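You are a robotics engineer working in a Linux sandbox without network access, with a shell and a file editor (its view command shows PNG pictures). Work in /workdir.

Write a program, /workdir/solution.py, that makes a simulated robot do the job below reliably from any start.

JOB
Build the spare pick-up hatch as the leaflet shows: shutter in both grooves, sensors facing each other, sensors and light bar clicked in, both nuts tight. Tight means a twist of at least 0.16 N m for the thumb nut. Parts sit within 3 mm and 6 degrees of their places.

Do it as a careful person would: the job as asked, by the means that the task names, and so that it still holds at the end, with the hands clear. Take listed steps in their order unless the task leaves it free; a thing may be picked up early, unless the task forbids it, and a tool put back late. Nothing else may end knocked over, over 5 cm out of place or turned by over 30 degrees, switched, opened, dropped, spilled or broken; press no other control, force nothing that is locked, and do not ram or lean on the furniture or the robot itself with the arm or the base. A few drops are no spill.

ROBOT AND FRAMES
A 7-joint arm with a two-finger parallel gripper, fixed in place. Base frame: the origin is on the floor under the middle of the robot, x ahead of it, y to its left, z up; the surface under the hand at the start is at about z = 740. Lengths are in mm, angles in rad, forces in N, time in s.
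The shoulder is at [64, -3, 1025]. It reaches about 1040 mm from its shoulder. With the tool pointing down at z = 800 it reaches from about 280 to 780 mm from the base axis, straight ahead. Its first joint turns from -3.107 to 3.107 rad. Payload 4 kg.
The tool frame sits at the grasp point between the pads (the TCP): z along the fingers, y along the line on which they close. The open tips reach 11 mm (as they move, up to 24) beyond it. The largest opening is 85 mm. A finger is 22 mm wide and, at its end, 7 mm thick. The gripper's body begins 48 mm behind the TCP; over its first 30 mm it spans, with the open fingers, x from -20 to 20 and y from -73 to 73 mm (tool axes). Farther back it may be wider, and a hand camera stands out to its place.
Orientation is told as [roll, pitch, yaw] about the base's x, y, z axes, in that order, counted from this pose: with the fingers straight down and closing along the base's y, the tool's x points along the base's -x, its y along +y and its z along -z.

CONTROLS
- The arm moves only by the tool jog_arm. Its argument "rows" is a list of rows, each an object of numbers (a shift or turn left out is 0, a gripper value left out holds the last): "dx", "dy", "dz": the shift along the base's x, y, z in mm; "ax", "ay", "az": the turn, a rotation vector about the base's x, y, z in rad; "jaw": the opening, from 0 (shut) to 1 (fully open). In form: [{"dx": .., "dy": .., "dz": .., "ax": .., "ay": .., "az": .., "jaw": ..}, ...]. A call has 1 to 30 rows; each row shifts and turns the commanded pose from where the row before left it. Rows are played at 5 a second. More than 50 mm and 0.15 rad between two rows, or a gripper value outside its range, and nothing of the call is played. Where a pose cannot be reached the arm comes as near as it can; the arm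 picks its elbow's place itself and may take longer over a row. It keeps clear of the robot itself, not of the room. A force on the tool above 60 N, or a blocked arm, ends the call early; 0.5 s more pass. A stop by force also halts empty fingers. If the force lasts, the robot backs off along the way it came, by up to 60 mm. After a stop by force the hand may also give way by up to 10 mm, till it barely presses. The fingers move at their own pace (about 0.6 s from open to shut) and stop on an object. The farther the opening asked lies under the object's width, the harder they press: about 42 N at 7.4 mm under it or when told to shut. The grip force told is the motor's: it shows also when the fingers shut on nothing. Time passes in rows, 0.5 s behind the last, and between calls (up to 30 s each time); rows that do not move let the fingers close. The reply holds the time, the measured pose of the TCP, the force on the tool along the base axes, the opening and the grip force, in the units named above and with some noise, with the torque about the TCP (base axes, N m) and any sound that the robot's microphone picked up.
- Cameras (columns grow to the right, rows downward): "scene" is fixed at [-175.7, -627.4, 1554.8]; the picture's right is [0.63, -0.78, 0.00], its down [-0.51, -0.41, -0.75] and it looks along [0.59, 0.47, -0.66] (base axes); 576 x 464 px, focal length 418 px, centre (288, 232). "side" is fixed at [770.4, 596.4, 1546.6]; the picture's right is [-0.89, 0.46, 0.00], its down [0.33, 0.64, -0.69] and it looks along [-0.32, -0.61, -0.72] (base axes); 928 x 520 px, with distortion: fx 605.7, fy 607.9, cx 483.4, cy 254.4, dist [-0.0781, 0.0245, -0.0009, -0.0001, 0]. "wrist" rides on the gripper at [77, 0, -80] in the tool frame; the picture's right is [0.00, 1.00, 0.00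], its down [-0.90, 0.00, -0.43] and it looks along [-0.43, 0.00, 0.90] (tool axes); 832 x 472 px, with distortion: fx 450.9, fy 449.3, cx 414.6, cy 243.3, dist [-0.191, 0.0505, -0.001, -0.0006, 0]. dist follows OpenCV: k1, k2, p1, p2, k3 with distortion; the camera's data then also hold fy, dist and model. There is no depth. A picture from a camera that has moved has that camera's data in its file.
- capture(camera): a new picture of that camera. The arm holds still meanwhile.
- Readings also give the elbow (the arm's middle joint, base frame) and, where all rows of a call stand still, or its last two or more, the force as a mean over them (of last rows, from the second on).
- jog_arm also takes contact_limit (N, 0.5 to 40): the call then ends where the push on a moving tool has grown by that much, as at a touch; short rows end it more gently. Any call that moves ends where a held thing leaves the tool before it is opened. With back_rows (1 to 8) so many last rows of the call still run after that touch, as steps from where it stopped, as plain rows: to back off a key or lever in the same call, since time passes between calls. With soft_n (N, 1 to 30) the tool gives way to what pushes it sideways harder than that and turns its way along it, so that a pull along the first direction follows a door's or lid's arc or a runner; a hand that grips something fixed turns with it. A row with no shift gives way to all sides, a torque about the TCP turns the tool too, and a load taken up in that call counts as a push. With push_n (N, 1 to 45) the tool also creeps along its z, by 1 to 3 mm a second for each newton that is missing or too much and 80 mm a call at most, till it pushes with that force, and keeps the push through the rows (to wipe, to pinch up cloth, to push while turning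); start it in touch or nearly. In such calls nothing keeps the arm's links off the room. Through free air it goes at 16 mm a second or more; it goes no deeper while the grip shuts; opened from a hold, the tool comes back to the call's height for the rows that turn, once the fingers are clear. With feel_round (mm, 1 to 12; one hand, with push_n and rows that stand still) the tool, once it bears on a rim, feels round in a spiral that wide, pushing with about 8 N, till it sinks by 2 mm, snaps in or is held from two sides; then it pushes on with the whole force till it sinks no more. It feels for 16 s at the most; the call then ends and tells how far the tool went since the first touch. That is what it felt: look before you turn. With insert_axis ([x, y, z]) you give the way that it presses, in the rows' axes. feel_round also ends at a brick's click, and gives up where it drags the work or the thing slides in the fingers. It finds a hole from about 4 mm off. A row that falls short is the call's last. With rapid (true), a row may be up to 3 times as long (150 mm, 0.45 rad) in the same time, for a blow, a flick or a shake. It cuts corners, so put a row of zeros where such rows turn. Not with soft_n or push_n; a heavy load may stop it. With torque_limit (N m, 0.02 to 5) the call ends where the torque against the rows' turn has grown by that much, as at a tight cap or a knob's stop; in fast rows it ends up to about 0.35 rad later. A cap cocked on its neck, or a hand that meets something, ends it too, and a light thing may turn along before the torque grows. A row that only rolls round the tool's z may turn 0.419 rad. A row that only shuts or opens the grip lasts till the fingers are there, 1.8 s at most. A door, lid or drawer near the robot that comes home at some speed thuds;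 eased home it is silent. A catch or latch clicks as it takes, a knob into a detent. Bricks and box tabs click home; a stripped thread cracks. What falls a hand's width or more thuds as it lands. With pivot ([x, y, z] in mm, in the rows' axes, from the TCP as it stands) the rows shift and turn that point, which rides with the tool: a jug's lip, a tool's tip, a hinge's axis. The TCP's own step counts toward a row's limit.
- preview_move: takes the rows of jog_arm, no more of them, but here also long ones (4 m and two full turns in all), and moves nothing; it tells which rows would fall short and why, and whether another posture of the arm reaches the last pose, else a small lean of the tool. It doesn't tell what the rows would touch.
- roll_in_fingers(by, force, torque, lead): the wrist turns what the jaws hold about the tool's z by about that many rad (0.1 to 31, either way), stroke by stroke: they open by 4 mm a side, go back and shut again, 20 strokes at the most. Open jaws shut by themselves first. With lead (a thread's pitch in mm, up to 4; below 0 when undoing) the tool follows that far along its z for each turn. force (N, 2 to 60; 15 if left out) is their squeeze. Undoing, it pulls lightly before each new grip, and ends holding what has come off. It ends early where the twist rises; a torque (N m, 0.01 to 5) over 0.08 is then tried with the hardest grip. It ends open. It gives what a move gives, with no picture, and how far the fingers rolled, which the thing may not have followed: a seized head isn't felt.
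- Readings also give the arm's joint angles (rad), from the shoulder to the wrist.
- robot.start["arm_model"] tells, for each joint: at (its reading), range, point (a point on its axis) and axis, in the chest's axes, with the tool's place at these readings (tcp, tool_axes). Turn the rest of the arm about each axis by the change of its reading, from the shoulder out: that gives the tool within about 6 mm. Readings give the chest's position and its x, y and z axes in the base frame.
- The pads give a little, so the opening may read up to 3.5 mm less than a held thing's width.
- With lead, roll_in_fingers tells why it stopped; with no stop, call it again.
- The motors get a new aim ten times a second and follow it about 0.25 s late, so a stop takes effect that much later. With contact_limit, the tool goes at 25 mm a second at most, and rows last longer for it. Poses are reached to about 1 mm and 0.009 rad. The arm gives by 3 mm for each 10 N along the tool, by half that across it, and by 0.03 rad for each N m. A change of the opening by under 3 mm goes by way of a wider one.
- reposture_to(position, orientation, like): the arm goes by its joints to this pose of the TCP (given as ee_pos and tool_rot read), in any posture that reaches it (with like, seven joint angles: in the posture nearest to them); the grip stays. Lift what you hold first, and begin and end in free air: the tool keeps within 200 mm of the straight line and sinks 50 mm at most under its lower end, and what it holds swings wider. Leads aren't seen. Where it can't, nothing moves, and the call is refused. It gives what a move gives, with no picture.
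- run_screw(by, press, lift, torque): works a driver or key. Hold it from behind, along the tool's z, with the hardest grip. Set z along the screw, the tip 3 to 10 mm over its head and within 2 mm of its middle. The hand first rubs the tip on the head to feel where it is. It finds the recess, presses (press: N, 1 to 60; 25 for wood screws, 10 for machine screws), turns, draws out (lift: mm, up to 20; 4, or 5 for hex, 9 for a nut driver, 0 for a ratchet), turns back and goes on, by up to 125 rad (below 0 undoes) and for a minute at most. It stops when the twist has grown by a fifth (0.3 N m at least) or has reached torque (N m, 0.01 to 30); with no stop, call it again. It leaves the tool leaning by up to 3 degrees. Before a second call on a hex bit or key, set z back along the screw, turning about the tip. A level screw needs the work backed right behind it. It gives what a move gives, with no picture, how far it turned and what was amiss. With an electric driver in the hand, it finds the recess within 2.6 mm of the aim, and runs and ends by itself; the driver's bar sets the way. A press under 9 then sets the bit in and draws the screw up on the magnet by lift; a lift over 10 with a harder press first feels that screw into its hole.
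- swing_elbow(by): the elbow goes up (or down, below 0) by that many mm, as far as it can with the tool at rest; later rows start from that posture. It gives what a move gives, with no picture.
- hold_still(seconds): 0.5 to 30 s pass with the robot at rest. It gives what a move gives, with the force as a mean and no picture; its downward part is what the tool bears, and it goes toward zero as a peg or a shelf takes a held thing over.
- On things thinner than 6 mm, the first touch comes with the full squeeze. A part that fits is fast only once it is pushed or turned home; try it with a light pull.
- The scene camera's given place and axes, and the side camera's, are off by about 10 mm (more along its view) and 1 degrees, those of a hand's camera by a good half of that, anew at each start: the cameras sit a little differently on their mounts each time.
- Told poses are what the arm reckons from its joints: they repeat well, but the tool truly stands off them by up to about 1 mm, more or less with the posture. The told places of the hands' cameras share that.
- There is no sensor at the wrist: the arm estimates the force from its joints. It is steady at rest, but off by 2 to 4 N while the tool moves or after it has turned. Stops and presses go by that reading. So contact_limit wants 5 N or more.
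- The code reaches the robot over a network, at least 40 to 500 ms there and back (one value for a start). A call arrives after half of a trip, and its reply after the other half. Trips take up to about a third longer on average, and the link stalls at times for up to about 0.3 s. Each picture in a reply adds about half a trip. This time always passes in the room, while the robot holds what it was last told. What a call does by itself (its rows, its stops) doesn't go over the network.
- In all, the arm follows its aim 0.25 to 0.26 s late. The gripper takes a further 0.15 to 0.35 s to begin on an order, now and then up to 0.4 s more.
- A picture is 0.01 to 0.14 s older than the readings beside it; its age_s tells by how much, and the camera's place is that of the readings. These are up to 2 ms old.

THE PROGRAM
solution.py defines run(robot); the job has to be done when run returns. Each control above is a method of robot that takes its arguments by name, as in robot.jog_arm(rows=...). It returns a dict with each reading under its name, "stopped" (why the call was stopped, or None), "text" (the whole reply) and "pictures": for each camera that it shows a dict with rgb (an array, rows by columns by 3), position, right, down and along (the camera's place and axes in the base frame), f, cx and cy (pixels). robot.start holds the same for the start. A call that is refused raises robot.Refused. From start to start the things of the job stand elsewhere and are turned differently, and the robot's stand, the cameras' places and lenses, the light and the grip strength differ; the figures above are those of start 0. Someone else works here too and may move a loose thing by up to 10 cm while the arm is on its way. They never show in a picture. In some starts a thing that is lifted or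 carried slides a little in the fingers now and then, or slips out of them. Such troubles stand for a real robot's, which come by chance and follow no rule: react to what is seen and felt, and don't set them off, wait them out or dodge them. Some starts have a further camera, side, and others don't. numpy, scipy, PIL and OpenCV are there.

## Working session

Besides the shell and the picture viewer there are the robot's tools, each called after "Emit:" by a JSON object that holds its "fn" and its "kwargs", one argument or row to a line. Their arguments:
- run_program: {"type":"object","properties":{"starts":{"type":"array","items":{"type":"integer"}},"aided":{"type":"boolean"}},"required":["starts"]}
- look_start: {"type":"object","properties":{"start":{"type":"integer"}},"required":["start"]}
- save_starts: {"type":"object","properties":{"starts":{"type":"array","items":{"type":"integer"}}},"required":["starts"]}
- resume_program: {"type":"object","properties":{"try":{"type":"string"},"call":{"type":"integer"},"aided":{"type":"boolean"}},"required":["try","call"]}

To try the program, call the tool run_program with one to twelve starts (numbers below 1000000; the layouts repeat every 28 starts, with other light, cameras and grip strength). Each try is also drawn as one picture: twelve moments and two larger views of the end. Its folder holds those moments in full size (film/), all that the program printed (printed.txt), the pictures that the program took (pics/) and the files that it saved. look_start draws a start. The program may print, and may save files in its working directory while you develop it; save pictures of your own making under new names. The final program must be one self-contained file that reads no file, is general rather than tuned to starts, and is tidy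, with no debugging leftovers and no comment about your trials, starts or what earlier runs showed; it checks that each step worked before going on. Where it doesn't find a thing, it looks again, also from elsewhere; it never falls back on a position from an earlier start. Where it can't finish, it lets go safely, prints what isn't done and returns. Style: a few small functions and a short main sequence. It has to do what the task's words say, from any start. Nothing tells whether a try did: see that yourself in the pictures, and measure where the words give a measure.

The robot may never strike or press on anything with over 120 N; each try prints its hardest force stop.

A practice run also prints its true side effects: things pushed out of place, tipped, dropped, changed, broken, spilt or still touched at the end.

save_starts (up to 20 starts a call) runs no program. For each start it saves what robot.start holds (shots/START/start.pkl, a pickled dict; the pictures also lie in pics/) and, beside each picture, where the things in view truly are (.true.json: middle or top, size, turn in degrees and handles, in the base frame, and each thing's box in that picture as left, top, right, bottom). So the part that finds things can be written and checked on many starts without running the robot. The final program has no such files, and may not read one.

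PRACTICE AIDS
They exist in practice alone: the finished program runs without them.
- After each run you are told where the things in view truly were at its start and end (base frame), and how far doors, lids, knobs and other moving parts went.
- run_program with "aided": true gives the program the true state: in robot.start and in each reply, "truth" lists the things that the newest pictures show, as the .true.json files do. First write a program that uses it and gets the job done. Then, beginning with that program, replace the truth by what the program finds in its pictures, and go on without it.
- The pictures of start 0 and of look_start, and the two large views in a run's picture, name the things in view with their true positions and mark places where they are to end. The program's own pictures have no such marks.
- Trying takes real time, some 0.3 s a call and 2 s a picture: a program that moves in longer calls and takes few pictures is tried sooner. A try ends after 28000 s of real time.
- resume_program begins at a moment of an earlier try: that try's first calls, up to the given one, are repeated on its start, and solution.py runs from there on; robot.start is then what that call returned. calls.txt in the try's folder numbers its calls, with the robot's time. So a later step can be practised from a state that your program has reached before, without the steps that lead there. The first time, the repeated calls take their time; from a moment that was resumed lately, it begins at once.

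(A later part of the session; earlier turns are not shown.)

```bash
cd /workdir && cat src/c_vision.py src/d_search.py
```

```text
# ---------------------------------------------------------------- pictures

TOLD_MOUNT = pose((77, 0, -80), (0, -0.4445, 0)) @ flat(yaw=PI / 2)


class View:
    """A wrist picture with the tool's pose and the fingers' gap at that moment."""
    mount = TOLD_MOUNT

    def __init__(self, picture, gap):
        told = np.eye(4)
        told[:3, :3] = Rotation.from_matrix(np.c_[picture['right'], picture['down'], picture['along']]).as_matrix()
        told[:3, 3] = picture['position']
        self.tool, self.gap = told @ inv(TOLD_MOUNT), gap
        self.focal = np.array([picture['f'], picture.get('fy', picture['f'])])
        self.centre = np.array([picture['cx'], picture['cy']])
        self.dist = picture.get('dist', np.zeros(5))
        self.image = cv2.GaussianBlur(np.float32(picture['rgb']), (0, 0), 0.6)
        self.grain = float(np.median(norm(self.image[:, 2:] - self.image[:, :-2], axis=2))) + 0.5

    @property
    def camera(self):
        return self.tool @ View.mount

    def lens(self, points):
        """Pixels of points that are given in the camera's axes."""
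        depth = np.maximum(points[..., 2], 1.0)
        x, y = points[..., 0] / depth, points[..., 1] / depth
        k1, k2, p1, p2, k3 = self.dist
        r = x * x + y * y
        gain = 1 + r * (k1 + r * (k2 + r * k3))
        bent = np.stack([x * gain + 2 * p1 * x * y + p2 * (r + 2 * x * x),
                         y * gain + 2 * p2 * x * y + p1 * (r + 2 * y * y)], axis=-1)
        return np.clip(bent * self.focal + self.centre, -9999, 9999)

    def pixels(self, points):
        return self.lens(apply(inv(self.camera), points))

    def shows(self, pixels, margin=5):
        size = np.array(self.image.shape[1::-1])
        return ((pixels > margin) & (pixels < size - 1 - margin)).all(axis=-1)

    def sample(self, pixels):
        pixels = np.float32(pixels)
        return cv2.remap(self.image, pixels[..., 0], pixels[..., 1], cv2.INTER_LINEAR, borderMode=cv2.BORDER_REPLICATE)

    def trace(self, at, edges):
        """Pixels and pixel normals of the edges of a thing at the given pose."""
        to_camera = inv(self.camera) @ at
        pixels = self.lens(apply(to_camera, edges[:, :3]))
        along = self.lens(apply(to_camera, edges[:, :3] + 0.1 * edges[:, 3:])) - pixels
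        return pixels, along[:, ::-1] * (1, -1) / (norm(along, axis=1, keepdims=True) + 1e-9)

    def unhidden(self, at, points, others):
        """Which points of a thing lie in the picture, behind neither the fingers nor other things."""
        points = apply(at, points)
        free = self.shows(self.pixels(points))
        for frame, boxes in [(self.tool, finger_boxes(self.gap, 0.7))] + [(o.pose, o.shape.boxes) for o in others]:
            back = inv(frame)
            free[free] = ~hidden(apply(back, points[free]), apply(back, self.camera[:3, 3]), boxes)
        return free

    def clear_edges(self, thing, others, aloft=False):
        """The thing's edges that are in sight and have no second edge close beside them."""
        shape, eye = thing.shape, apply(inv(thing.pose), self.camera[:3, 3])
        outline = shape.outline(eye)
        edges = np.vstack([outline, shape.creases])
        height = edges[:, :3] @ thing.pose[2, :3]
        usable = (np.arange(len(edges)) < len(outline)) & (aloft | (height > height.min() + 1))
        seen = self.unhidden(thing.pose, edges[:, :3], others) & ~hidden(edges[:, :3], eye, shape.cover)
        edges, usable = edges[seen], usable[seen]
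        pixels, normals = self.trace(thing.pose, edges)
        i, j = cKDTree(pixels.reshape(-1, 2)).query_pairs(7, output_type='ndarray').T
        apart = np.abs(((pixels[i] - pixels[j]) * normals[i]).sum(axis=1))
        twins = (np.abs((normals[i] * normals[j]).sum(axis=1)) > 0.97) & (apart > 1.0) & (apart < 3.0)
        usable[i[twins]] = usable[j[twins]] = False
        return edges[usable]

    def steps(self, pixels, normals, reach):
        """The step in colour at every half pixel within reach along the normals, in units of the grain."""
        ticks = np.arange(-reach - 0.5, reach + 0.6, 0.5)
        across = pixels[:, None] + ticks[:, None] * normals[:, None]
        along = (normals[:, ::-1] * (1, -1))[:, None]
        profile = np.mean([self.sample(across + k * along) for k in (-2, -1, 0, 1, 2)], axis=0)
        return norm(profile[:, 2:] - profile[:, :-2], axis=2) / self.grain

    def nearest_edges(self, pixels, normals, reach):
        """Offset along the normal to the best step in colour near each pixel, and trust in it."""
        if not len(pixels):
            return np.zeros(0), np.zeros(0)
        slope, ticks = self.steps(pixels, normals, reach + 0.5), np.arange(-reach, reach + 0.1, 0.5)
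        left, middle, right = slope[:, :-2], slope[:, 1:-1], slope[:, 2:]
        merit = np.sqrt(middle) * np.exp(-0.5 * (ticks / reach) ** 2) * ((middle >= left) & (middle >= right))
        best = np.arange(len(pixels)), merit.argmax(axis=1)
        shift = (left - right)[best] / np.minimum((left + right - 2 * middle)[best], -1e-6)
        trust = np.clip(middle[best] - 0.7, 0, 1) * (merit[best] > 0)
        return ticks[best[1]] + 0.25 * np.clip(shift, -1, 1), trust


class Match:
    """Edges of a model paired with the edges that one view shows near them."""

    def __init__(self, view, at, edges, reach):
        self.view, self.points, self.lengthwise = view, edges[:, :3], np.abs(edges[:, 3]) > 0.7
        pixels, self.normals = view.trace(at, edges)
        offset, self.trust = view.nearest_edges(pixels, self.normals, reach)
        self.found, self.scale = pixels + offset[:, None] * self.normals, max(0.5, reach / 4)

    def misses(self, local):
        return ((self.view.lens(local) - self.found) * self.normals).sum(axis=1)

    def equations(self, at):
        """Weighted misses, with their slopes by the thing's and by the camera's six freedoms."""
        to_camera = inv(self.view.camera) @ at
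        local = apply(to_camera, self.points)
        miss = self.misses(local)
        slope = np.stack([(self.misses(local + 0.01 * axis) - miss) / 0.01 for axis in np.eye(3)], axis=1)
        own = slope @ to_camera[:3, :3]
        weight = 0.5 * np.sqrt(self.trust / (1 + (miss / self.scale) ** 2))[:, None]
        return (weight[:, 0] * miss, weight * np.c_[own, np.cross(self.points, own)],
                -weight * np.c_[slope, np.cross(local, slope)])

    def hits(self, at):
        miss = self.misses(apply(inv(self.view.camera) @ at, self.points))
        return self.trust * (np.abs(miss) < 1.2)


def balanced(lengthwise):
    """Weights that give a long thing's few cross edges their say."""
    weights = np.where(lengthwise, lengthwise.sum(), (~lengthwise).sum()) ** -0.6
    return weights / max(weights.sum(), 1e-9)


def least_step(misses, slopes, gone, spread):
    """Gauss-Newton step under a prior with the given spread, of which `gone` is used up."""
    stiff = 1 / np.maximum(spread, 1e-7) ** 2
    return -np.linalg.solve(slopes.T @ slopes + np.diag(stiff), slopes.T @ misses + stiff * gone)


def fit(thing, views, spread, others=(), reaches=(6, 4, 2, 2), pivot=None):
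    """Moves the thing onto its edges in the views; returns the share of its edges that were met.

    The spread tells how far it may be off: in its own frame or, if it is held aloft, in the pivot's.
    """
    gone, frame = np.zeros(6), flat() if pivot is None else pivot
    for reach in reaches:
        at = thing.pose @ frame
        matches = [Match(v, at, carried(inv(frame), v.clear_edges(thing, others, pivot is not None)), reach) for v in views]
        for _ in range(3):
            misses, slopes, _ = map(np.concatenate, zip(*(m.equations(at) for m in matches)))
            step = least_step(misses, slopes, gone, np.array(spread))
            at, gone = at @ pose(step[:3], step[3:]), gone + step
        thing.pose = at @ inv(frame)
    hits = np.concatenate([m.hits(at) for m in matches])
    weights = balanced(np.concatenate([m.lengthwise for m in matches]))
    return hits @ weights * min(1, len(hits) / 25)


def scan(thing, view, spans, others, pivot=None):
    """Tries all shifts and turns within the spans, and moves the thing to where the most edges are met."""
    frame = flat() if pivot is None else pivot
    at, edges = thing.pose @ frame, carried(inv(frame), view.clear_edges(thing, others, pivot is not None))
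    if len(edges) < 10:
        return
    edges, ways = edges[::len(edges) // 250 + 1], np.diag(spans)[np.nonzero(spans)]
    pixels, normals = view.trace(at, edges)
    moves = np.array([((view.trace(at @ pose(way[:3] / 50, way[3:] / 50), edges)[0] - pixels) * normals).sum(axis=1) * 50
                      for way in ways], np.float32)
    counts = np.clip(np.percentile(np.abs(moves), 90, axis=1) / 1.2, 2, 22).astype(int)
    shares = np.float32(list(product(*(np.linspace(-1, 1, 2 * count + 1) for count in counts))))
    reach = np.ceil(np.abs(moves).sum(axis=0).max())
    slope = view.steps(pixels, normals, reach + 3)
    sharp = np.maximum(slope[:, 6:-6] - (slope[:, :-12] + slope[:, 12:]) / 2, 0)
    met = np.float32(sharp / (sharp + 1.5))[np.arange(len(edges)), np.int32(2 * (shares @ moves + reach) + 0.5)]
    step = shares[np.argmax(met @ balanced(np.abs(edges[:, 3]) > 0.7) - 0.04 * norm(shares, axis=1) ** 0.5)] @ ways
    thing.pose = at @ pose(step[:3], step[3:]) @ inv(frame)


def as_seen(thing, view, others):
    """The thing's shape with just those edges that the view shows well, lying where it shows them."""
    edges = view.clear_edges(thing, others, aloft=True)
    match = Match(view, thing.pose, edges, 2.5)
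    misses, slopes, _ = match.equations(thing.pose)
    edges[:, :3] -= misses[:, None] * slopes[:, :3] / (norm(slopes[:, :3], axis=1, keepdims=True) ** 2 + 1e-9)
    return Shape(rough=thing.shape.boxes, marks=[edges[match.trust > 0.9]])


def match_pads(view):
    """First guess of the camera's mount, from where the open pads lie in the picture."""
    edges = pad_edges()
    grey = cv2.GaussianBlur(view.image.mean(axis=2), (0, 0), 1.5)
    slope = np.dstack([cv2.Sobel(grey, -1, 1, 0), cv2.Sobel(grey, -1, 0, 1)])
    normals = view.trace(view.tool, edges)[1]
    shifts = np.mgrid[-11:11.1:0.7, -11:11.1:0.7, -16:16.1:1.3].reshape(3, -1).T
    local, found = apply(inv(TOLD_MOUNT), edges[:, :3]), []
    for roll in (-0.02, 0, 0.02):
        at = np.float32(view.lens(apply(flat(yaw=-roll), local - shifts[:, None])))
        across = (cv2.remap(slope, at[..., 0], at[..., 1], cv2.INTER_LINEAR) * normals).sum(axis=2)
        score = np.sqrt(np.abs(across)).mean(axis=1)
        found.append((score.max(), TOLD_MOUNT @ flat(*shifts[score.argmax()], roll)))
    return max(found, key=lambda f: f[0])[1]


def calibrate(views, sill=None, reaches=(5, 3, 2, 2)):
    """Fits the camera's mount to the open pads and, if given, to the sill as seen from all views."""
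    count = 12 + 6 * len(views)
    spread = np.r_[[6] * 3, [0.01] * 3, [10, 10, 5, 0.002, 0.002, 0.1], ([0.4] * 3 + [0.001] * 3) * len(views)]
    gone = np.zeros(count)
    for reach in reaches:
        pads = [Match(v, v.tool, pad_edges(), reach) for v in views]
        sills = [Match(v, sill.pose, v.clear_edges(sill, ()), reach) for v in views if sill]
        for _ in range(3):
            misses, slopes = [], []
            for match in pads:
                miss, _, by_camera = match.equations(match.view.tool)
                misses.append(miss)
                slopes.append(np.pad(by_camera, ((0, 0), (0, count - 6))))
            for i, match in enumerate(sills):
                own = slice(12 + 6 * i, 18 + 6 * i)
                miss, by_sill, by_camera = match.equations(sill.pose @ pose(*np.split(gone[own], 2)))
                misses.append(0.6 * miss)
                slopes.append(0.6 * np.pad(np.c_[by_camera, by_sill], ((0, 0), (0, count - 12))))
                slopes[-1][:, own] = 0.6 * by_sill
            step = least_step(np.concatenate(misses), np.vstack(slopes), gone, spread)
            View.mount, gone = View.mount @ pose(step[:3], step[3:6]), gone + step
            if sill:
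                sill.pose = sill.pose @ pose(step[6:9], step[9:12])
    return np.concatenate([m.hits(m.view.tool) for m in pads]).mean()


# ---------------------------------------------------------------- search

CELL = 1.5
ON_TABLE = np.array([5, 5, 0.3, 0.001, 0.001, 0.1])
IN_CLIPS = np.array([3, 2, 0.5, 0.02, 0.002, 0.02])


def hand_mask(view):
    """A picture that is 1 wherever the fingers do not cover the view."""
    mask = np.ones(view.image.shape[:2], np.float32)
    for low, high in hand_shape(round(view.gap)).boxes[:8]:
        corners = view.pixels(apply(view.tool, list(product(*zip(low - 2, high + 2)))))
        cv2.fillConvexPoly(mask, cv2.convexHull(np.int32(corners)), 0)
    return mask


class Survey:
    """Views of a patch of the table, searched for things by the level edges on their tops."""

    def __init__(self, views, table, low, high):
        self.views, self.table, self.low, self.fields = views, table, np.array(low), {}
        self.size = np.int32(np.ceil((high - self.low) / CELL / 8))

    def field(self, height):
        """The edges' directions (as doubled angles) on a level plane, as a mean over the views."""
        if height not in self.fields:
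            x, y = np.meshgrid(*(self.low[i] + CELL * (8 * np.arange(self.size[i]) + 3.5) for i in (0, 1)))
            total, count = 0, 0
            for view in self.views:
                pixels = np.float32(view.pixels(np.dstack([x, y, 0 * x + self.table + height])))
                pixels = cv2.resize(pixels, None, fx=8, fy=8)
                seen = cv2.erode(cv2.remap(hand_mask(view), pixels, None, cv2.INTER_NEAREST), None)[..., None]
                image = cv2.remap(np.log(view.image + 10), pixels, None, cv2.INTER_LINEAR)
                gx, gy = cv2.Sobel(image, -1, 1, 0), cv2.Sobel(image, -1, 0, 1)
                xx, yy, xy = (cv2.transform(a * b, np.ones((1, 3))) for a, b in ((gx, gx), (gy, gy), (gx, gy)))
                total = total + np.dstack([yy - xx, -2 * xy]) * (seen / (xx + yy + 0.25)[..., None])
                count = count + seen
            self.fields[height] = total / (count + 0.3)
        return self.fields[height]

    def peaks(self, shape, rest, count=14):
        """The poses at which the shape, lying in the rest pose, fits the edges best, with their scores."""
        layers = top_layers(shape, rest)
        spots = np.vstack(list(layers.values()))[:, :2]
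        radius = norm(spots, axis=1).max()
        period = PI if cKDTree(spots).query(-spots)[0].max() < 2 else 2 * PI
        shrink = 1 if radius < 60 else 2
        cell, fields = CELL * shrink, {}
        for height in layers:
            small = cv2.resize(self.field(height), None, fx=1 / shrink, fy=1 / shrink, interpolation=cv2.INTER_AREA)
            fields[height] = cv2.GaussianBlur(small, (0, 0), 0.6)
        best, best_yaw = -1, 0
        for yaw in np.arange(0, period, min(0.17, 1.8 * cell / radius)):
            score = sum(cv2.matchTemplate(*padded(fields[height], edges, yaw, cell), cv2.TM_CCORR)
                        for height, edges in layers.items())
            best, best_yaw = np.maximum(score, best), np.where(score > best, yaw, best_yaw)
        rows, columns = np.nonzero(best == cv2.dilate(best, np.ones((7, 7))))
        order = np.argsort(-best[rows, columns])[:count]
        corner = self.low + (cell - CELL) / 2
        return [(best[r, c], flat(*(corner + cell * np.array([c, r])), self.table, best_yaw[r, c]) @ rest)
                for r, c in zip(rows[order], columns[order])]

    def find(self, kind, known):
        """The best match of this kind that the known things do not account for, or None."""
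        matches = []
        for score, at in self.peaks(kind.shape, flat(z=kind.foot)):
            thing = Thing(kind.shape, at, kind)
            if any(overlap(thing, other) for other in known):
                continue
            views = [view for view in self.views if view.shows(view.pixels(apply(at, kind.shape.edges[:, :3]))).any()]
            support = fit(thing, views, ON_TABLE, known, (5, 3, 2)) if views else 0
            if support > 0.6 and kind.red in (None, is_red(thing, views)):
                matches.append((score * support ** 2, thing))
        merit, thing = max(matches, key=lambda match: match[0], default=(0, None))
        return thing if merit > 0.1 else None


def overlap(a, b):
    middle = apply(inv(b.pose) @ a.pose, [(a.shape.low + a.shape.high) / 2])
    return depth_outside(middle, b.shape.boxes)[0] < 3 or distance(a, b, 1) < -3


def is_red(thing, views):
    low, high = thing.shape.low, thing.shape.high
    top = apply(thing.pose, [(x * high[0], y * high[1], high[2]) for x, y in product((-0.8, -0.4, 0.4, 0.8), (-0.75, 0.75))])
    colours = np.vstack([view.sample(view.pixels(top)[None])[0, view.shows(view.pixels(top))] for view in views])
    return len(colours) > 0 and np.median(colours[:, 0] / (colours[:, 1:].mean(axis=1) + 10)) > 1.27


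def top_layers(shape, rest):
    """Level edges that are seen from above, by height: x, y, direction and weight in each row."""
    edges = shape.edges[~hidden(shape.edges[:, :3], apply(inv(rest), (0, 0, 1e6)), shape.cover)]
    points, along = apply(rest, edges[:, :3]), edges[:, 3:] @ rest[:3, :3].T
    level = (np.abs(along[:, 2]) < 0.1) & (points[:, 2] > apply(rest, shape.skin)[:, 2].min() + 1)
    heights = np.where(level, np.round(points[:, 2] / 3) * 3, -1)
    levels, counts = np.unique(heights[level], return_counts=True)
    levels = levels[counts > 0.08 * counts.sum()]
    used = np.isin(heights, levels)
    rows = np.c_[points[used, :2], np.arctan2(along[used, 1], along[used, 0]), balanced(np.abs(along[used, 0]) > 0.7)]
    return {height: rows[heights[used] == height] for height in levels}


def padded(field, edges, yaw, cell):
    """The field with a rim, and the template of the edges turned by yaw."""
    spots = np.int32(np.round(edges[:, :2] @ flat(yaw=yaw)[:2, :2].T / cell))
    x, y = np.abs(spots).max(axis=0)
    template = np.zeros((2 * y + 1, 2 * x + 1, 2), np.float32)
    doubled = 2 * (edges[:, 2] + yaw)
    np.add.at(template, (spots[:, 1] + y, spots[:, 0] + x), edges[:, 3:] * np.c_[np.cos(doubled), np.sin(doubled)])
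    return cv2.copyMakeBorder(field, y, y, x, x, cv2.BORDER_CONSTANT), template
```

```bash
cd /workdir && cat src/e_arm.py src/f_plan.py
```

```text
# ---------------------------------------------------------------- arm

SHOULDER = np.array([60.0, 0.0, 1025.0])
UPPER_ARM, FOREARM, HAND = 420.8, 314.4, 309.5
NEAREST, FARTHEST = 255.0, 727.0
DOWN = np.diag([-1.0, 1.0, -1.0, 1.0])
OUTWARD = flat(yaw=PI) @ DOWN
UP = np.array([0.0, 0.0, 1.0])


def wrist_state(tool):
    """The wrist's distance from the shoulder, its bend and its twist, with the elbow up."""
    axis, to_wrist = tool[:3, 2], tool[:3, 3] - HAND * tool[:3, 2] - SHOULDER
    span = norm(to_wrist)
    ahead = to_wrist / span
    above = (UP - ahead * ahead[2]) / norm(UP - ahead * ahead[2])
    droop = np.arccos(np.clip((FOREARM ** 2 + span ** 2 - UPPER_ARM ** 2) / (2 * FOREARM * span), -1, 1))
    forearm = ahead * np.cos(droop) - above * np.sin(droop)
    level = forearm - axis * (forearm @ axis)
    return span, np.arccos(forearm @ axis), np.arctan2(level @ tool[:3, 1], level @ tool[:3, 0])


def in_reach(tool, twist_limit=2.8):
    span, bend, twist = wrist_state(tool)
    return NEAREST <= span <= FARTHEST and 0.15 < bend <= 1.98 and abs(twist) <= twist_limit


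def leaned_into_reach(tool):
    """The pose, with the tool leaning about the TCP by as little as the arm's reach asks for."""
    for _ in range(150):
        span, bend, _ = wrist_state(tool)
        if NEAREST <= span <= FARTHEST and bend <= 1.98:
            break
        axis = np.cross(tool[:3, 2], tool[:3, 3] - SHOULDER)
        tool = turned(tool, axis / norm(axis) * (-0.008 if span < NEAREST else 0.008))
    return tool


def to_polar(tool):
    """Radius, bearing, height, twist and lean (two values) of a tool pose, as seen from the shoulder."""
    x, y, _ = tool[:3, 3] - SHOULDER
    bearing = np.arctan2(y, x)
    local = flat(yaw=-bearing) @ tool
    axis = np.cross(-UP, local[:3, 2])
    lean = axis * np.arccos(np.clip(-local[2, 2], -1, 1)) / (norm(axis) + 1e-12)
    upright, joint = pose(turn=-lean) @ local, wrist_state(tool)[2]
    twist = joint + wrap(np.arctan2(upright[1, 0], upright[0, 0]) - joint)
    return np.array([np.hypot(x, y), bearing, tool[2, 3], twist, lean[0], lean[1]])


def from_polar(radius, bearing, height, twist=0.0, lean_x=0.0, lean_y=0.0):
    return flat(*SHOULDER[:2], 0, bearing) @ pose((radius, 0, height), (lean_x, lean_y, 0)) @ flat(yaw=twist) @ OUTWARD


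def eased(count):
    return (1 - np.cos(np.linspace(0, PI, int(count) + 1)[1:])) / 2


def straight(a, b, pace=28.0):
    """Poses along the straight line from a to b, about `pace` mm apart."""
    step = step_between(a, b)
    count = np.ceil(max(norm(step[:3]) / pace, norm(step[3:]) / 0.085, 1))
    return [turned(pose(share * step[:3]) @ a, share * step[3:]) for share in eased(count)]


def swing(a, b):
    """Poses round the shoulder from polar place a to b, on which the wrist keeps off its end stop."""
    step = b - a
    length = norm([step[0], step[1] * max(a[0], b[0]), step[2]])
    count = np.ceil(max(length / 28, (abs(step[1] + step[3]) + norm(step[4:])) / 0.085, 1))
    return [leaned_into_reach(from_polar(*(a + share * step))) for share in eased(count)]


class Arm:
    """The robot, with its measured pose, its commanded pose (aim) and the fingers' gap."""

    def __init__(self, robot):
        self.robot, self.offsets, self.sounds = robot, [], []
        self.note(robot.start, anew=True)

    def note(self, reply, anew=False):
        self.reply, self.gap = reply, reply['finger_gap']
        self.sounds += re.findall(r'\w+', ' '.join(re.findall(r'heard:(.*)', reply['text'])))
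        self.pose = pose(reply['ee_pos'], Rotation.from_euler('xyz', reply['tool_rot']).as_rotvec()) @ DOWN
        if self.offsets:
            self.pose[:3, 3] += np.median(self.offsets, axis=0)
        if anew or reply['stopped']:
            self.aim = self.pose
        return reply

    def clicked(self):
        """Whether a catch was heard to take, and not to let go again."""
        return [sound for sound in self.sounds if sound in ('snap', 'pop')][-1:] == ['snap']

    def look(self):
        view = View(self.robot.capture(camera='wrist')['pictures']['wrist'], self.gap)
        self.offsets.append(view.tool[:3, 3] - self.reply['ee_pos'])
        self.pose = view.tool
        return view

    def play(self, poses, **options):
        """Runs through the poses; returns why it stopped early, or None."""
        rows = []
        for goal in poses:
            step = step_between(self.aim, goal)
            count = int(np.ceil(max(norm(step[:3]) / 49, norm(step[3:]) / 0.148, 1)))
            rows += [dict(zip(('dx', 'dy', 'dz', 'ax', 'ay', 'az'), map(float, step / count)))] * count
            self.aim = goal
        for first in range(0, len(rows), 30):
            if self.note(self.robot.jog_arm(rows=rows[first:first + 30], **options))['stopped']:
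                return self.reply['stopped']
        return None

    def glide(self, poses):
        """Moves through free air. Half of the miss at the end is made up for in the next move."""
        stopped = self.play(poses)
        miss = step_between(self.aim, self.pose)
        if stopped or norm(miss[:3]) > 8 or norm(miss[3:]) > 0.05:
            self.aim = self.pose
            raise Failed('the arm did not get where it was sent')
        self.aim = turned(pose(miss[:3] / 2) @ self.aim, miss[3:] / 2)

    def move(self, goal, pace=28.0):
        self.glide(straight(self.aim, goal, pace))

    def feel_to(self, goal, force, pace=1.5):
        """Moves straight on until the goal or a touch; returns whether it touched."""
        step = step_between(self.aim, goal)
        shares = np.linspace(0, 1, int(norm(step[:3]) / pace) + 2)[1:]
        return bool(self.play([turned(pose(s * step[:3]) @ self.aim, s * step[3:]) for s in shares], contact_limit=force))

    def feel_round(self, radius):
        """Presses down and feels round for the hole."""
        self.note(self.robot.jog_arm(rows=[{}] * 3, push_n=9, feel_round=radius, insert_axis=[0, 0, -1]), anew=True)

    def open_to(self, gap):
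        self.note(self.robot.jog_arm(rows=[{'jaw': float(np.clip(gap / 85, 0, 1))}, {}]))

    def unwind(self, goal):
        """Goes to the pose by the joints, into the plain elbow-up posture."""
        _, bearing, _, twist, _, _ = to_polar(goal)
        angles = Rotation.from_matrix((goal @ DOWN)[:3, :3]).as_euler('xyz')
        self.note(self.robot.reposture_to(position=goal[:3, 3].tolist(), orientation=angles.tolist(),
                                          like=[float(bearing), 0.3, 0, 1.5, 0, 1.3, float(twist)]), anew=True)



# ---------------------------------------------------------------- planning

def room(tool, gap, things, enough=40.0):
    hand = Thing(hand_shape(round(gap)), tool)
    return min([enough] + [distance(hand, thing, enough) for thing in things])


def room_to_rise(tool, gap, things):
    """Room round the hand at this pose and, less a growing margin, on its way up from there."""
    return min(room(leaned_into_reach(raised(tool, height)), gap, things, 12 + margin) - margin
               for height, margin in ((0, 0), (15, 0), (40, 2), (80, 5), (130, 8), (190, 8)))


class Grip:
    """A way to hold a part, as poses of the tool in the part's frame.

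    The hand comes in at `approach`, which may be rolled; the pads then square the part to `tool`.
    """

    def __init__(self, kind, turn, offset, pitch, roll, spare):
        size = kind.shape.high - kind.shape.low
        self.width = size[1] if abs(np.cos(turn)) > 0.5 else size[0]
        self.opening = min(85, self.width + spare)
        bite = min(16, (size[2] - kind.tips) / 2)
        level = flat(yaw=turn) @ pose((offset, 0, 0), (0, pitch, 0)) @ OUTWARD @ flat(z=bite - tip_reach(self.width))
        self.tool = raised(level, kind.tips - self.lowest(level))
        self.pinch = flat(yaw=turn) @ flat(offset, 0, kind.tips + bite)
        self.approach = self.pinch @ pose(turn=(roll, 0, 0)) @ inv(self.pinch) @ self.tool
        lift = max(0, 2 - self.lowest(self.approach))
        self.tool, self.approach = raised(self.tool, lift), raised(self.approach, lift)

    def lowest(self, tool):
        return min(apply(tool, hand_shape(round(gap)).skin)[:, 2].min() for gap in (self.width, self.opening))


def reachable(tool, rise):
    return in_reach(tool) and in_reach(raised(tool, rise))


def grips_by_cost(kind, final):
    """(cost, arguments of a Grip), the plainest first. A final grip is one to build the part in with."""
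    length = kind.shape.high[0]
    if final:
        offsets, rolls = {kind.offset, -kind.offset}, [0]
    else:
        offsets, rolls = {s * share * length for s in SIDES for share in ([0, 0.25, 0.5] if length > 20 else [0])}, range(-15, 16, 5)
    pitches = [0] if final and kind is NUTS else range(-40, 41, 5)
    options = product(kind.turns, offsets, np.radians(pitches), np.radians(rolls), (24, 12))
    return sorted((30 * abs(pitch) + 100 * abs(roll) + abs(offset - final * kind.offset) / 10 + (24 - spare) / 4,
                   (turn, offset, pitch, roll, spare)) for turn, offset, pitch, roll, spare in options)


def plan_grip(part, others, goals, final=True):
    """The best grip with which the part can be taken and put at one of the goals, and that goal."""
    best, rise = (np.inf, None, None), part.kind.entry + 12 if final else 35
    for cost, arguments in grips_by_cost(part.kind, final):
        if cost > best[0]:
            break
        grip = Grip(part.kind, *arguments)
        take = part.pose @ grip.approach
        targets = [goal for goal in goals if reachable(goal @ grip.tool, rise)] if reachable(take, 35) else []
        at_take = room_to_rise(take, grip.opening, others) if targets else 0
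        for goal in targets if at_take > 1.5 else ():
            put = goal @ grip.tool
            total = cost + 24 / at_take - 2 + max(abs(wrist_state(tool)[2]) for tool in (take, put)) ** 2 / 4
            if total < best[0] and room_to_rise(put, grip.width + 11, others) > 1.5:
                best = total, grip, goal
    return best[1:]


def free_places(part, others, area, table):
    """Poses inside the area at which the part has room on the table, the handiest first."""
    points = np.mgrid[-200:900:30, -900:900:30].reshape(2, -1).T
    points = points[area.find_simplex(points) >= 0]
    effort = norm(points - part.pose[:2, 3], axis=1) + 2 * np.abs(norm(points - SHOULDER[:2], axis=1) - 450)
    for (x, y), yaw in product(points[np.argsort(effort)], EIGHTHS):
        trial = Thing(part.shape, flat(x, y, table, yaw), part.kind)
        if (area.find_simplex(apply(trial.pose, part.shape.skin)[:, :2]) >= 0).all() and all(
                distance(trial, other, 30) >= 30 for other in others):
            yield trial
```

```bash
cd /workdir && cat src/g_bench.py src/h_find.py src/i_job.py x_log.py lg.sh
```

```text
# ---------------------------------------------------------------- handling

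class Bench:
    """The arm, the things on the table, and the part in the hand (held) with its pose there (hold)."""

    def __init__(self, robot):
        self.arm, self.things, self.table, self.bearing = Arm(robot), [], 740.0, 0.0
        self.sill = self.area = self.held = self.hold = self.grip = self.gripped = None

    def others(self, thing):
        return [other for other in self.things if other is not thing]

    def loose(self, kind):
        return [thing for thing in self.things if thing.kind is kind]

    def is_clear(self, tool, margin=24):
        things = self.others(self.held)
        load = [Thing(self.held.shape, tool @ self.hold)] if self.held else []
        return room(tool, self.arm.gap, things, margin) >= margin and all(
            distance(part, thing, margin) >= margin for part in load for thing in things)

    def travel(self, goal):
        """Rises as far as needed, swings over the things, and comes down on the goal."""
        start, end = to_polar(self.arm.aim), to_polar(goal)
        for height in np.arange(max(start[2], end[2], self.table + 100), 1300, 20):
            up, over = (np.r_[place[:2], height, place[3:]] for place in (start, end))
            if all(map(self.is_clear, [leaned_into_reach(from_polar(*up)), *swing(up, over)])):
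                return self.arm.glide(swing(start, up) + swing(up, over) + swing(over, end))
        raise Failed('there is no free way')

    def refit(self, thing, view, spread=ON_TABLE, spans=(14, 14, 0, 0, 0, 0.12)):
        """Corrects the thing's pose by the view; returns the share of its edges that were met."""
        others, moved = self.others(thing), copy(thing)
        support = fit(thing, [view], spread, others, (3, 2))
        scan(moved, view, spans, others)
        rival = fit(moved, [view], spread, others, (2.5, 2))
        if rival > support + 0.15 * (thing is self.sill):
            thing.pose, support = moved.pose, rival
        return support

    def refit_sill(self, view):
        return self.refit(self.sill, view, (0.7, 0.7, 0.2, 0.001, 0.001, 0.005), (10, 10, 0, 0, 0, 0.04))

    def still_holds(self):
        """Tells by the fingers' gap whether the part is in the hand, and gives it up if not."""
        if self.held and abs(self.arm.gap - self.grip.width + 1) > 3.5:
            self.held.pose, self.held = self.arm.pose @ self.hold, None
        return self.held is not None

    def check_hold(self):
        """Measures how the part has slid and turned since it was gripped; returns the view."""
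        if not self.still_holds():
            raise Lost('it is not in the fingers')
        view, others = self.arm.look(), self.others(self.held)
        seen = Thing(self.gripped.shape, view.tool @ self.gripped.pose)
        scan(seen, view, (1.5, 0, 10, 0, 0.08, 0), others, self.grip.pinch)
        support = fit(seen, [view], (0.3, 0.1, 2, 0.001, 0.01, 0.001), others, (2.5, 2), self.grip.pinch)
        self.held.pose, self.hold = seen.pose, inv(view.tool) @ seen.pose
        return view, support

    def take(self, part, grip):
        arm = self.arm
        arm.open_to(grip.opening)
        self.travel(leaned_into_reach(raised(part.pose @ grip.approach, 60)))
        if self.refit(part, arm.look(), IN_CLIPS if part.kind is SHUTTER else ON_TABLE) < 0.55:
            raise Lost('it is not where it was seen')
        goal = part.pose @ grip.approach
        arm.move(raised(goal, 25))
        if arm.feel_to(goal, 10, 4):
            raise Lost('the fingers met something')
        arm.open_to(0)
        slack = (inv(goal) @ arm.pose)[:3, 3] * (1, 0, 1)
        self.held, self.grip, self.hold = part, grip, inv(grip.tool @ flat(*slack))
        if not self.still_holds():
            raise Lost('the fingers missed it')
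        self.memorise_hold()
        arm.move(goal @ inv(grip.approach) @ flat(z=35) @ grip.approach, 10)

    def memorise_hold(self):
        """Notes how the part looks in the shut fingers while it still stands on the table."""
        part, view = self.held, self.arm.look()
        part.pose = view.tool @ self.hold
        support = fit(part, [view], (1, 0.1, 0.2, 0.001, 0.002, 0.001), self.others(part), (4, 2), self.grip.pinch)
        self.hold = inv(view.tool) @ part.pose
        self.gripped = Thing(as_seen(part, view, self.others(part)), self.hold)
        return support

    def line_up(self, seat, height):
        """Brings the held part to that height over its seat, by what the camera shows of both."""
        for _ in range(3):
            view = self.check_hold()[0]
            self.refit_sill(view)
            goal = raised(self.sill.pose @ seat, height) @ inv(self.hold)
            miss = step_between(view.tool, goal)
            self.arm.move(goal, 4)
            if norm(miss[:2]) < 3 and norm(miss[3:]) < 0.02:
                break

    def height_over(self, seat):
        """How high the held part's higher end is over its seat."""
        ends = np.outer(SIDES, (self.held.shape.high[0], 0, 0))
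        return apply(inv(self.sill.pose @ seat) @ self.arm.pose @ self.hold, ends)[:, 2].max()

    def lower(self, seat, height):
        """Lowers the held part straight down, until that height over its seat or a touch."""
        drop = self.height_over(seat) - height
        self.arm.feel_to(raised(self.arm.aim, -max(drop, 0)), 8, 1.5 if drop < 30 else 4)
        self.check_hold()
        return self.height_over(seat)

    def release(self):
        self.held.pose, self.held = self.arm.pose @ self.hold, None
        self.arm.open_to(self.arm.gap + 11)
        self.withdraw()

    def withdraw(self):
        self.arm.move(leaned_into_reach(raised(self.arm.pose, 50)), 10)

    def set_down(self, place):
        """Puts the held part down at that pose on the table."""
        self.travel(raised(place, 25) @ inv(self.hold))
        self.check_hold()
        self.arm.move(raised(place, 8) @ inv(self.hold), 8)
        self.arm.feel_to(raised(place, -3) @ inv(self.hold), 6)
        part = self.held
        self.release()
        part.pose = flat(*part.pose[:2, 3], place[2, 3], np.arctan2(part.pose[1, 0], part.pose[0, 0]))


# ---------------------------------------------------------------- finding the things

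def lookout(radius, bearing):
    """The tool's pose with which the camera looks straight down on that place."""
    camera = flat(*SHOULDER[:2], 0, bearing) @ flat(radius, 0, 1180, PI / 2) @ OUTWARD @ flat(yaw=PI / 2)
    return leaned_into_reach(camera @ inv(TOLD_MOUNT))


def views_from(bench, radius, bearings):
    views = []
    for bearing in bearings:
        bench.travel(lookout(radius, bearing))
        views.append(bench.arm.look())
    return views


def sweep(bench, radius):
    """Views of the whole table, from an arc round the shoulder."""
    return views_from(bench, radius, bench.bearing + np.radians(np.arange(-64, 65, 16)))


def whole_table(bench, views):
    eyes = np.array([view.camera[:2, 3] for view in views])
    return Survey(views, bench.table, eyes.min(axis=0) - 300, eyes.max(axis=0) + (500, 330))


def work_bearing(robot):
    """The direction of the work, as the scene camera's aim tells it."""
    scene = robot.start['pictures'].get('scene') or robot.capture(camera='scene')['pictures']['scene']
    eye, along = np.array(scene['position']), np.array(scene['along'])
    x, y, _ = eye + along * (740 - eye[2]) / along[2] - SHOULDER
    return min(np.arctan2(y, x), np.radians(38))


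def find_sill(bench, views):
    """Finds the sill, and by it the camera's mount and the table's height."""
    sill = whole_table(bench, views).find(BASE, [])
    if sill:
        calibrate(sorted(views, key=lambda view: norm((view.camera - sill.pose)[:2, 3]))[:3], sill)
        sill.pose = flat(*sill.pose[:3, 3], np.arctan2(sill.pose[1, 0], sill.pose[0, 0]))
        bench.sill, bench.things, bench.table = sill, [sill], sill.pose[2, 3]


def find_board(bench, views):
    """The parts board lies under the two guides, and the shutter stands in its clips behind them."""
    a, b = (guide.pose for guide in bench.loose(GUIDES))
    x, y = (a + b)[:2, 0]
    board = Thing(BOARD, flat(*(a + b)[:2, 3] / 2, bench.table, np.arctan2(x, -y)) @ flat(0, 31))
    pane = Thing(PANE, board.pose @ flat(0, 32, 12), SHUTTER)
    supports = fit(board, views, ON_TABLE, bench.things + [pane]), fit(pane, views, IN_CLIPS, bench.things)
    if min(supports) > 0.5:
        bench.things += [board, pane]


def missing(bench):
    """The kinds of which a piece has not been found yet, the large ones first."""
    kinds = sorted([PAPER, *PARTS], key=lambda kind: -np.prod(kind.shape.high - kind.shape.low))
    return [kind for kind in kinds for _ in range(max(1, len(kind.seats)) - len(bench.loose(kind)))]


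def survey(bench):
    """Calibrates the camera and finds the things, from further arcs if one is not enough."""
    arm, views = bench.arm, []
    bench.bearing = work_bearing(arm.robot)
    arm.open_to(85)
    arm.move(leaned_into_reach(raised(arm.aim, max(0, 1100 - arm.aim[2, 3]))))
    arm.unwind(lookout(540, bench.bearing - np.radians(64)))
    for radius in (540, 440, 630):
        views += sweep(bench, radius)
        if not bench.sill:
            View.mount = match_pads(views[-1])
            calibrate(views)
            find_sill(bench, views)
        table = whole_table(bench, views)
        for kind in [kind for kind in missing(bench) if bench.sill and kind is not SHUTTER]:
            bench.things += filter(None, [table.find(kind, bench.things)])
            if kind is GUIDES and len(bench.loose(GUIDES)) == 2:
                find_board(bench, views)
        if not missing(bench):
            break
    if SHUTTER in missing(bench):
        raise Failed('the sill or the parts board is not to be seen')
    bench.area = Delaunay([apply(thing.pose, corner)[:2] for thing in bench.things
                           for corner in product(*zip(thing.shape.low, thing.shape.high))])


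def find_again(bench, kind, lost=None):
    """Looks for a part of this kind round the place where it was lost, and then all over the table."""
    known = bench.others(lost)
    for radius in (None, 540, 440)[lost is None:]:
        if radius:
            table = whole_table(bench, sweep(bench, radius))
        else:
            radius, bearing = to_polar(lost.pose @ OUTWARD)[:2]
            views = views_from(bench, np.clip(radius, 400, 630), bearing + np.array([-0.2, 0, 0.2]))
            table = Survey(views, bench.table, lost.pose[:2, 3] - 280, lost.pose[:2, 3] + 280)
        part = table.find(kind, known)
        if part:
            bench.things = known + [part]
            return
    raise Failed(f'no {kind.name} is to be seen')


# ---------------------------------------------------------------- the job

def move_within_reach(bench, part, goals):
    """Lays the part down at a place from which it can be built in."""
    others = bench.others(part)
    places = (trial.pose for trial in free_places(part, others, bench.area, bench.table) if plan_grip(trial, others, goals)[0])
    grip, place = plan_grip(part, others, list(islice(places, 30)), final=False)
    if not grip:
        raise Failed('it cannot be reached')
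    bench.take(part, grip)
    bench.set_down(place)


def pick(bench, part, seats):
    """Takes the part with a grip in which it can be built in; returns the seat that suits this grip."""
    goals = [bench.sill.pose @ seat for seat in seats]
    grip, goal = plan_grip(part, bench.others(part), goals)
    if not grip:
        move_within_reach(bench, part, goals)
        grip, goal = plan_grip(part, bench.others(part), goals)
    if not grip:
        raise Failed('no grip leads to its place')
    seat = inv(bench.sill.pose) @ goal
    bench.take(part, grip)
    return seat


def sinks_to(bench, seat, height, slack):
    """Lowers the held part, feeling round where it catches; tells whether it got down to that height."""
    if bench.lower(seat, height - 3) > height + slack and not bench.arm.clicked():
        bench.arm.feel_round(3)
        bench.lower(seat, height - 3)
    return bench.height_over(seat) <= height + slack or bench.arm.clicked()


def insert(bench, seat):
    kind = bench.held.kind
    bench.travel(raised(bench.sill.pose @ seat, kind.entry + 9) @ inv(bench.hold))
    for attempt in range(4):
        bench.line_up(OFFSET(attempt) @ seat, kind.entry + 5)
        if kind.entry < 20 or sinks_to(bench, seat, kind.entry - 10, 0):
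            if sinks_to(bench, seat, 0, 6 if kind is NUTS else min(0.55 * kind.entry, 4)):
                return
        bench.arm.move(raised(bench.arm.aim, kind.entry + 6 - bench.height_over(seat)), 8)
    raise Failed('it does not go into its place')


def press_home(bench, part, tool):
    """Presses on the part's top with the shut fingertips until it has clicked in."""
    arm = bench.arm
    arm.open_to(0)
    top = turned(pose(apply(part.pose, (0, 0, part.shape.high[2]))), Rotation.from_matrix(tool[:3, :3]).as_rotvec())
    top = top @ flat(z=-tip_reach(0))
    for force in (15, 25):
        arm.move(raised(top, 12))
        arm.feel_to(raised(top, -12), force)
        arm.move(raised(top, 12), 10)
        if arm.clicked():
            return bench.withdraw()
    raise Failed('it has not clicked in')


def tighten(bench):
    """Turns the nut down until the twist rises to its limit."""
    arm, bench.held = bench.arm, None
    for _ in range(5):
        arm.note(arm.robot.roll_in_fingers(by=31, force=20, torque=0.22, lead=1.0), anew=True)
        if 'torque asked for' in arm.reply['text']:
            return bench.withdraw()
    raise Failed('it does not get tight')


def build_in(bench, part, seats):
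    seat = pick(bench, part, seats)
    bench.arm.sounds.clear()
    insert(bench, seat)
    tool = bench.arm.pose
    if part.kind is NUTS:
        tighten(bench)
    else:
        bench.release()
    part.pose = bench.sill.pose @ seat
    if part.kind.clicks:
        press_home(bench, part, tool)
    view = bench.arm.look()
    bench.refit_sill(view)
    part.pose = bench.sill.pose @ seat
    bench.refit(part, view, (0.7, 0.7, 0.3, 0.003, 0.003, 0.01), (3, 3, 0, 0, 0, 0.02))
    at = inv(bench.sill.pose) @ part.pose
    bench.things.remove(part)
    bench.sill.shape = bench.sill.shape.joined(part.shape, flat(*at[:3, 3]) if part.kind is NUTS else at)


def add_part(bench, kind, seats):
    """Builds in one part of this kind, and begins again where something goes wrong."""
    for attempt in range(6):
        if not bench.loose(kind):
            find_again(bench, kind)
        part = bench.loose(kind)[0]
        try:
            return build_in(bench, part, seats)
        except Failed as trouble:
            print(f'{kind.name}: {trouble}')
            if bench.still_holds():
                raise
            bench.arm.open_to(max(bench.arm.gap, 30))
            bench.withdraw()
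            find_again(bench, kind, part)
    raise Failed(f'the {kind.name} is not in its place')


def run(robot):
    bench = Bench(robot)
    survey(bench)
    for kind in PARTS:
        for seats in kind.seats:
            add_part(bench, kind, seats)


import time as _time
np.set_printoptions(precision=2,suppress=True,linewidth=200)
_STD=('time','ee_pos','tool_rot','wrist_force','ft_torque','finger_gap','grip_force','joint angles','elbow','chest position','chest axes','truth','mean force')
class Logged:
    def __init__(s,robot,verbose=False): s.r=robot; s.n=0; s.start=robot.start; s.Refused=robot.Refused; s.verbose=verbose; s.last=[]; s.pics=0; s.t0=_time.time(); s.t=0
    def __getattr__(s,name):
        f=getattr(s.r,name)
        def call(**kw):
            r=f(**kw); s.n+=1; s.t=r.get('time',s.t)
            if name=='capture': s.pics+=1; s.last=r.get('truth',[]); return r
            extra=[l.split('; the commanded')[0].replace('the force on the tool changed by as much as was asked','touch') for l in r['text'].split('\n') if l.split(':')[0] not in _STD and not l.startswith('joints allow')]
            if s.verbose or (extra and not(len(extra)==1 and extra[0].endswith('touch'))):
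                k={a:b for a,b in kw.items() if a not in('rows','position','orientation','like')}
                log(f'   #{s.n}',name[:4],len(kw.get('rows',[])),k if k else '',r.get('time'),r.get('ee_pos'),'F',r.get('wrist_force'),'T',r.get('ft_torque'),'gap',r.get('finger_gap'),r.get('grip_force'),*extra)
            return r
        return call
_LOG=open('log.txt','w')
_print=print
def log(*a): _print(*a,file=_LOG,flush=True)
def print(*a): log('!!',*a); _print(*a)
def show(T): return np.r_[T[:3,3],Rotation.from_matrix(T[:3,:3]).as_rotvec()*1000].round(1)
def nm(t): return t.kind.name if t.kind else 'board'
import pickle as _pk
_REC=open('fits.pkl','wb')
_TN={'beam sender':'sender','beam receiver':'receiver','shutter pane':'shutter','hatch sill':'sill'}
_SEATED=[]
def _truth(self,thing,view):
    r=self.arm.robot; mid=apply(thing.pose,(thing.shape.low+thing.shape.high)/2+(1.5*(thing.shape is SENSOR),0,0))
    T=sorted([t for t in r.last if _TN.get(t['name'],t['name'])==nm(thing)],key=lambda t:norm(mid-t['centre']))[:1]
    return T,(['true-est',(view.tool[:3,:3].T@(T[0]['centre']-mid)).round(1),'tilt',T[0].get('tilt')] if T else [])
def _rec(self,thing,view,old,s,T,what):
    held=thing is self.held
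    _pk.dump(dict(call=self.arm.robot.n,what=what,name=nm(thing),held=held,old=old,new=thing.pose,support=s,gap=view.gap,mount=View.mount,others=[(nm(t),t.pose) for t in self.others(thing)],truth=T,seated=list(_SEATED),grip=self.grip.tool if held else None,pinch=self.grip.pinch if held else None),_REC); _REC.flush()
_joined=Shape.joined
def joined(self,other,at):
    _SEATED.append(([k.name for k in PARTS if k.shape is other][0],at)); log('  seated',show(at)); return _joined(self,other,at)
Shape.joined=joined
_look=Arm.look
def look(self): self.view=_look(self); return self.view
Arm.look=look
_refit=Bench.refit
def refit(self,thing,view,*a,**k):
    old=thing.pose; s=_refit(self,thing,view,*a,**k); T,tr=_truth(self,thing,view); _rec(self,thing,view,old,s,T,'refit')
    log(f'  #{self.arm.robot.n} fit',nm(thing),f'{s:.2f}',show(inv(old)@thing.pose),*tr); return s
Bench.refit=refit
_check=Bench.check_hold
def check_hold(self):
    view,s=out=_check(self); old=view.tool@self.gripped.pose; T,tr=_truth(self,self.held,view); _rec(self,self.held,view,old,s,T,'check'); p=self.grip.pinch
    log(f'  #{self.arm.robot.n} hold',f'{s:.2f}',show(inv(old@p)@self.held.pose@p)[[0,2,4]],*tr); return out
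Bench.check_hold=check_hold
_memo=Bench.memorise_hold
def memorise_hold(self):
    h=self.hold; s=_memo(self); view=self.arm.view; old=view.tool@h; T,tr=_truth(self,self.held,view); _rec(self,self.held,view,old,s,T,'memo'); p=self.grip.pinch
    log(f'  #{self.arm.robot.n} memo',f'{s:.2f}',len(self.gripped.shape.edges),show(inv(old@p)@self.held.pose@p)[[0,2,4]],*tr); return s
Bench.memorise_hold=memorise_hold
def _traced(owner,name,before=None,after=None):
    f=owner[name] if isinstance(owner,dict) else getattr(owner,name)
    def g(*a,**k):
        if before: before(*a,**k)
        r=f(*a,**k)
        if after: after(r,*a,**k)
        return r
    if isinstance(owner,dict): owner[name]=g
    else: setattr(owner,name,g)
def _things(b): log('things',[(nm(t),*t.pose[:2,3].round().astype(int).tolist(),round(np.degrees(np.arctan2(t.pose[1,0],t.pose[0,0])))) for t in b.things],'table',b.table,'mount',show(inv(TOLD_MOUNT)@View.mount))
_traced(globals(),'survey',after=lambda r,b:_things(b))
_traced(globals(),'find_again',after=lambda r,b,*a,**k:log('found again',nm(b.things[-1]),show(b.things[-1].pose)))
_traced(globals(),'build_in',before=lambda b,p,*a:log('==',nm(p),show(p.pose),'call',b.arm.robot.n,'t',b.arm.robot.t))
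_traced(globals(),'move_within_reach',before=lambda *a:log('  fetch'))
_traced(Bench,'take',before=lambda b,p,g:log('  take w',g.width,g.opening,'tool',g.tool[:3,3].round(1),'axis',g.approach[:3,2].round(2),'wrist',np.array(wrist_state(p.pose@g.approach))))
_traced(Bench,'lower',after=lambda r,b,seat,h,*a:log(f'  lower to {h}: {r:.1f}',show(inv(b.sill.pose@seat)@b.held.pose),'F',b.arm.reply['wrist_force']))
_run=run
def run(robot):
    robot=Logged(robot)
    try: _run(robot)
    except Exception:
        import traceback; log(traceback.format_exc()); _print(traceback.format_exc()[-300:])
    finally: log('wall',round(_time.time()-robot.t0),'sim',robot.t,'cpu',round(_time.process_time()),'calls',robot.n,'pics',robot.pics)
# lg.sh run from-pattern [n] [width]
grep -v '^  File\|^    [a-z~^]\|^      *[~^a-z]' runs/$1/log.txt | sed -n "/$2/,\$p" | sed -e "s/{'contact_limit': \([0-9]*\)}/c\1/" -e "s/{'push_n.*}/FEEL/" -e "s/{'by.*}//" -e 's/ T \[[^]]*\]//' -e 's/  */ /g' | cut -c1-${4:-190} | head -${3:-80}
```

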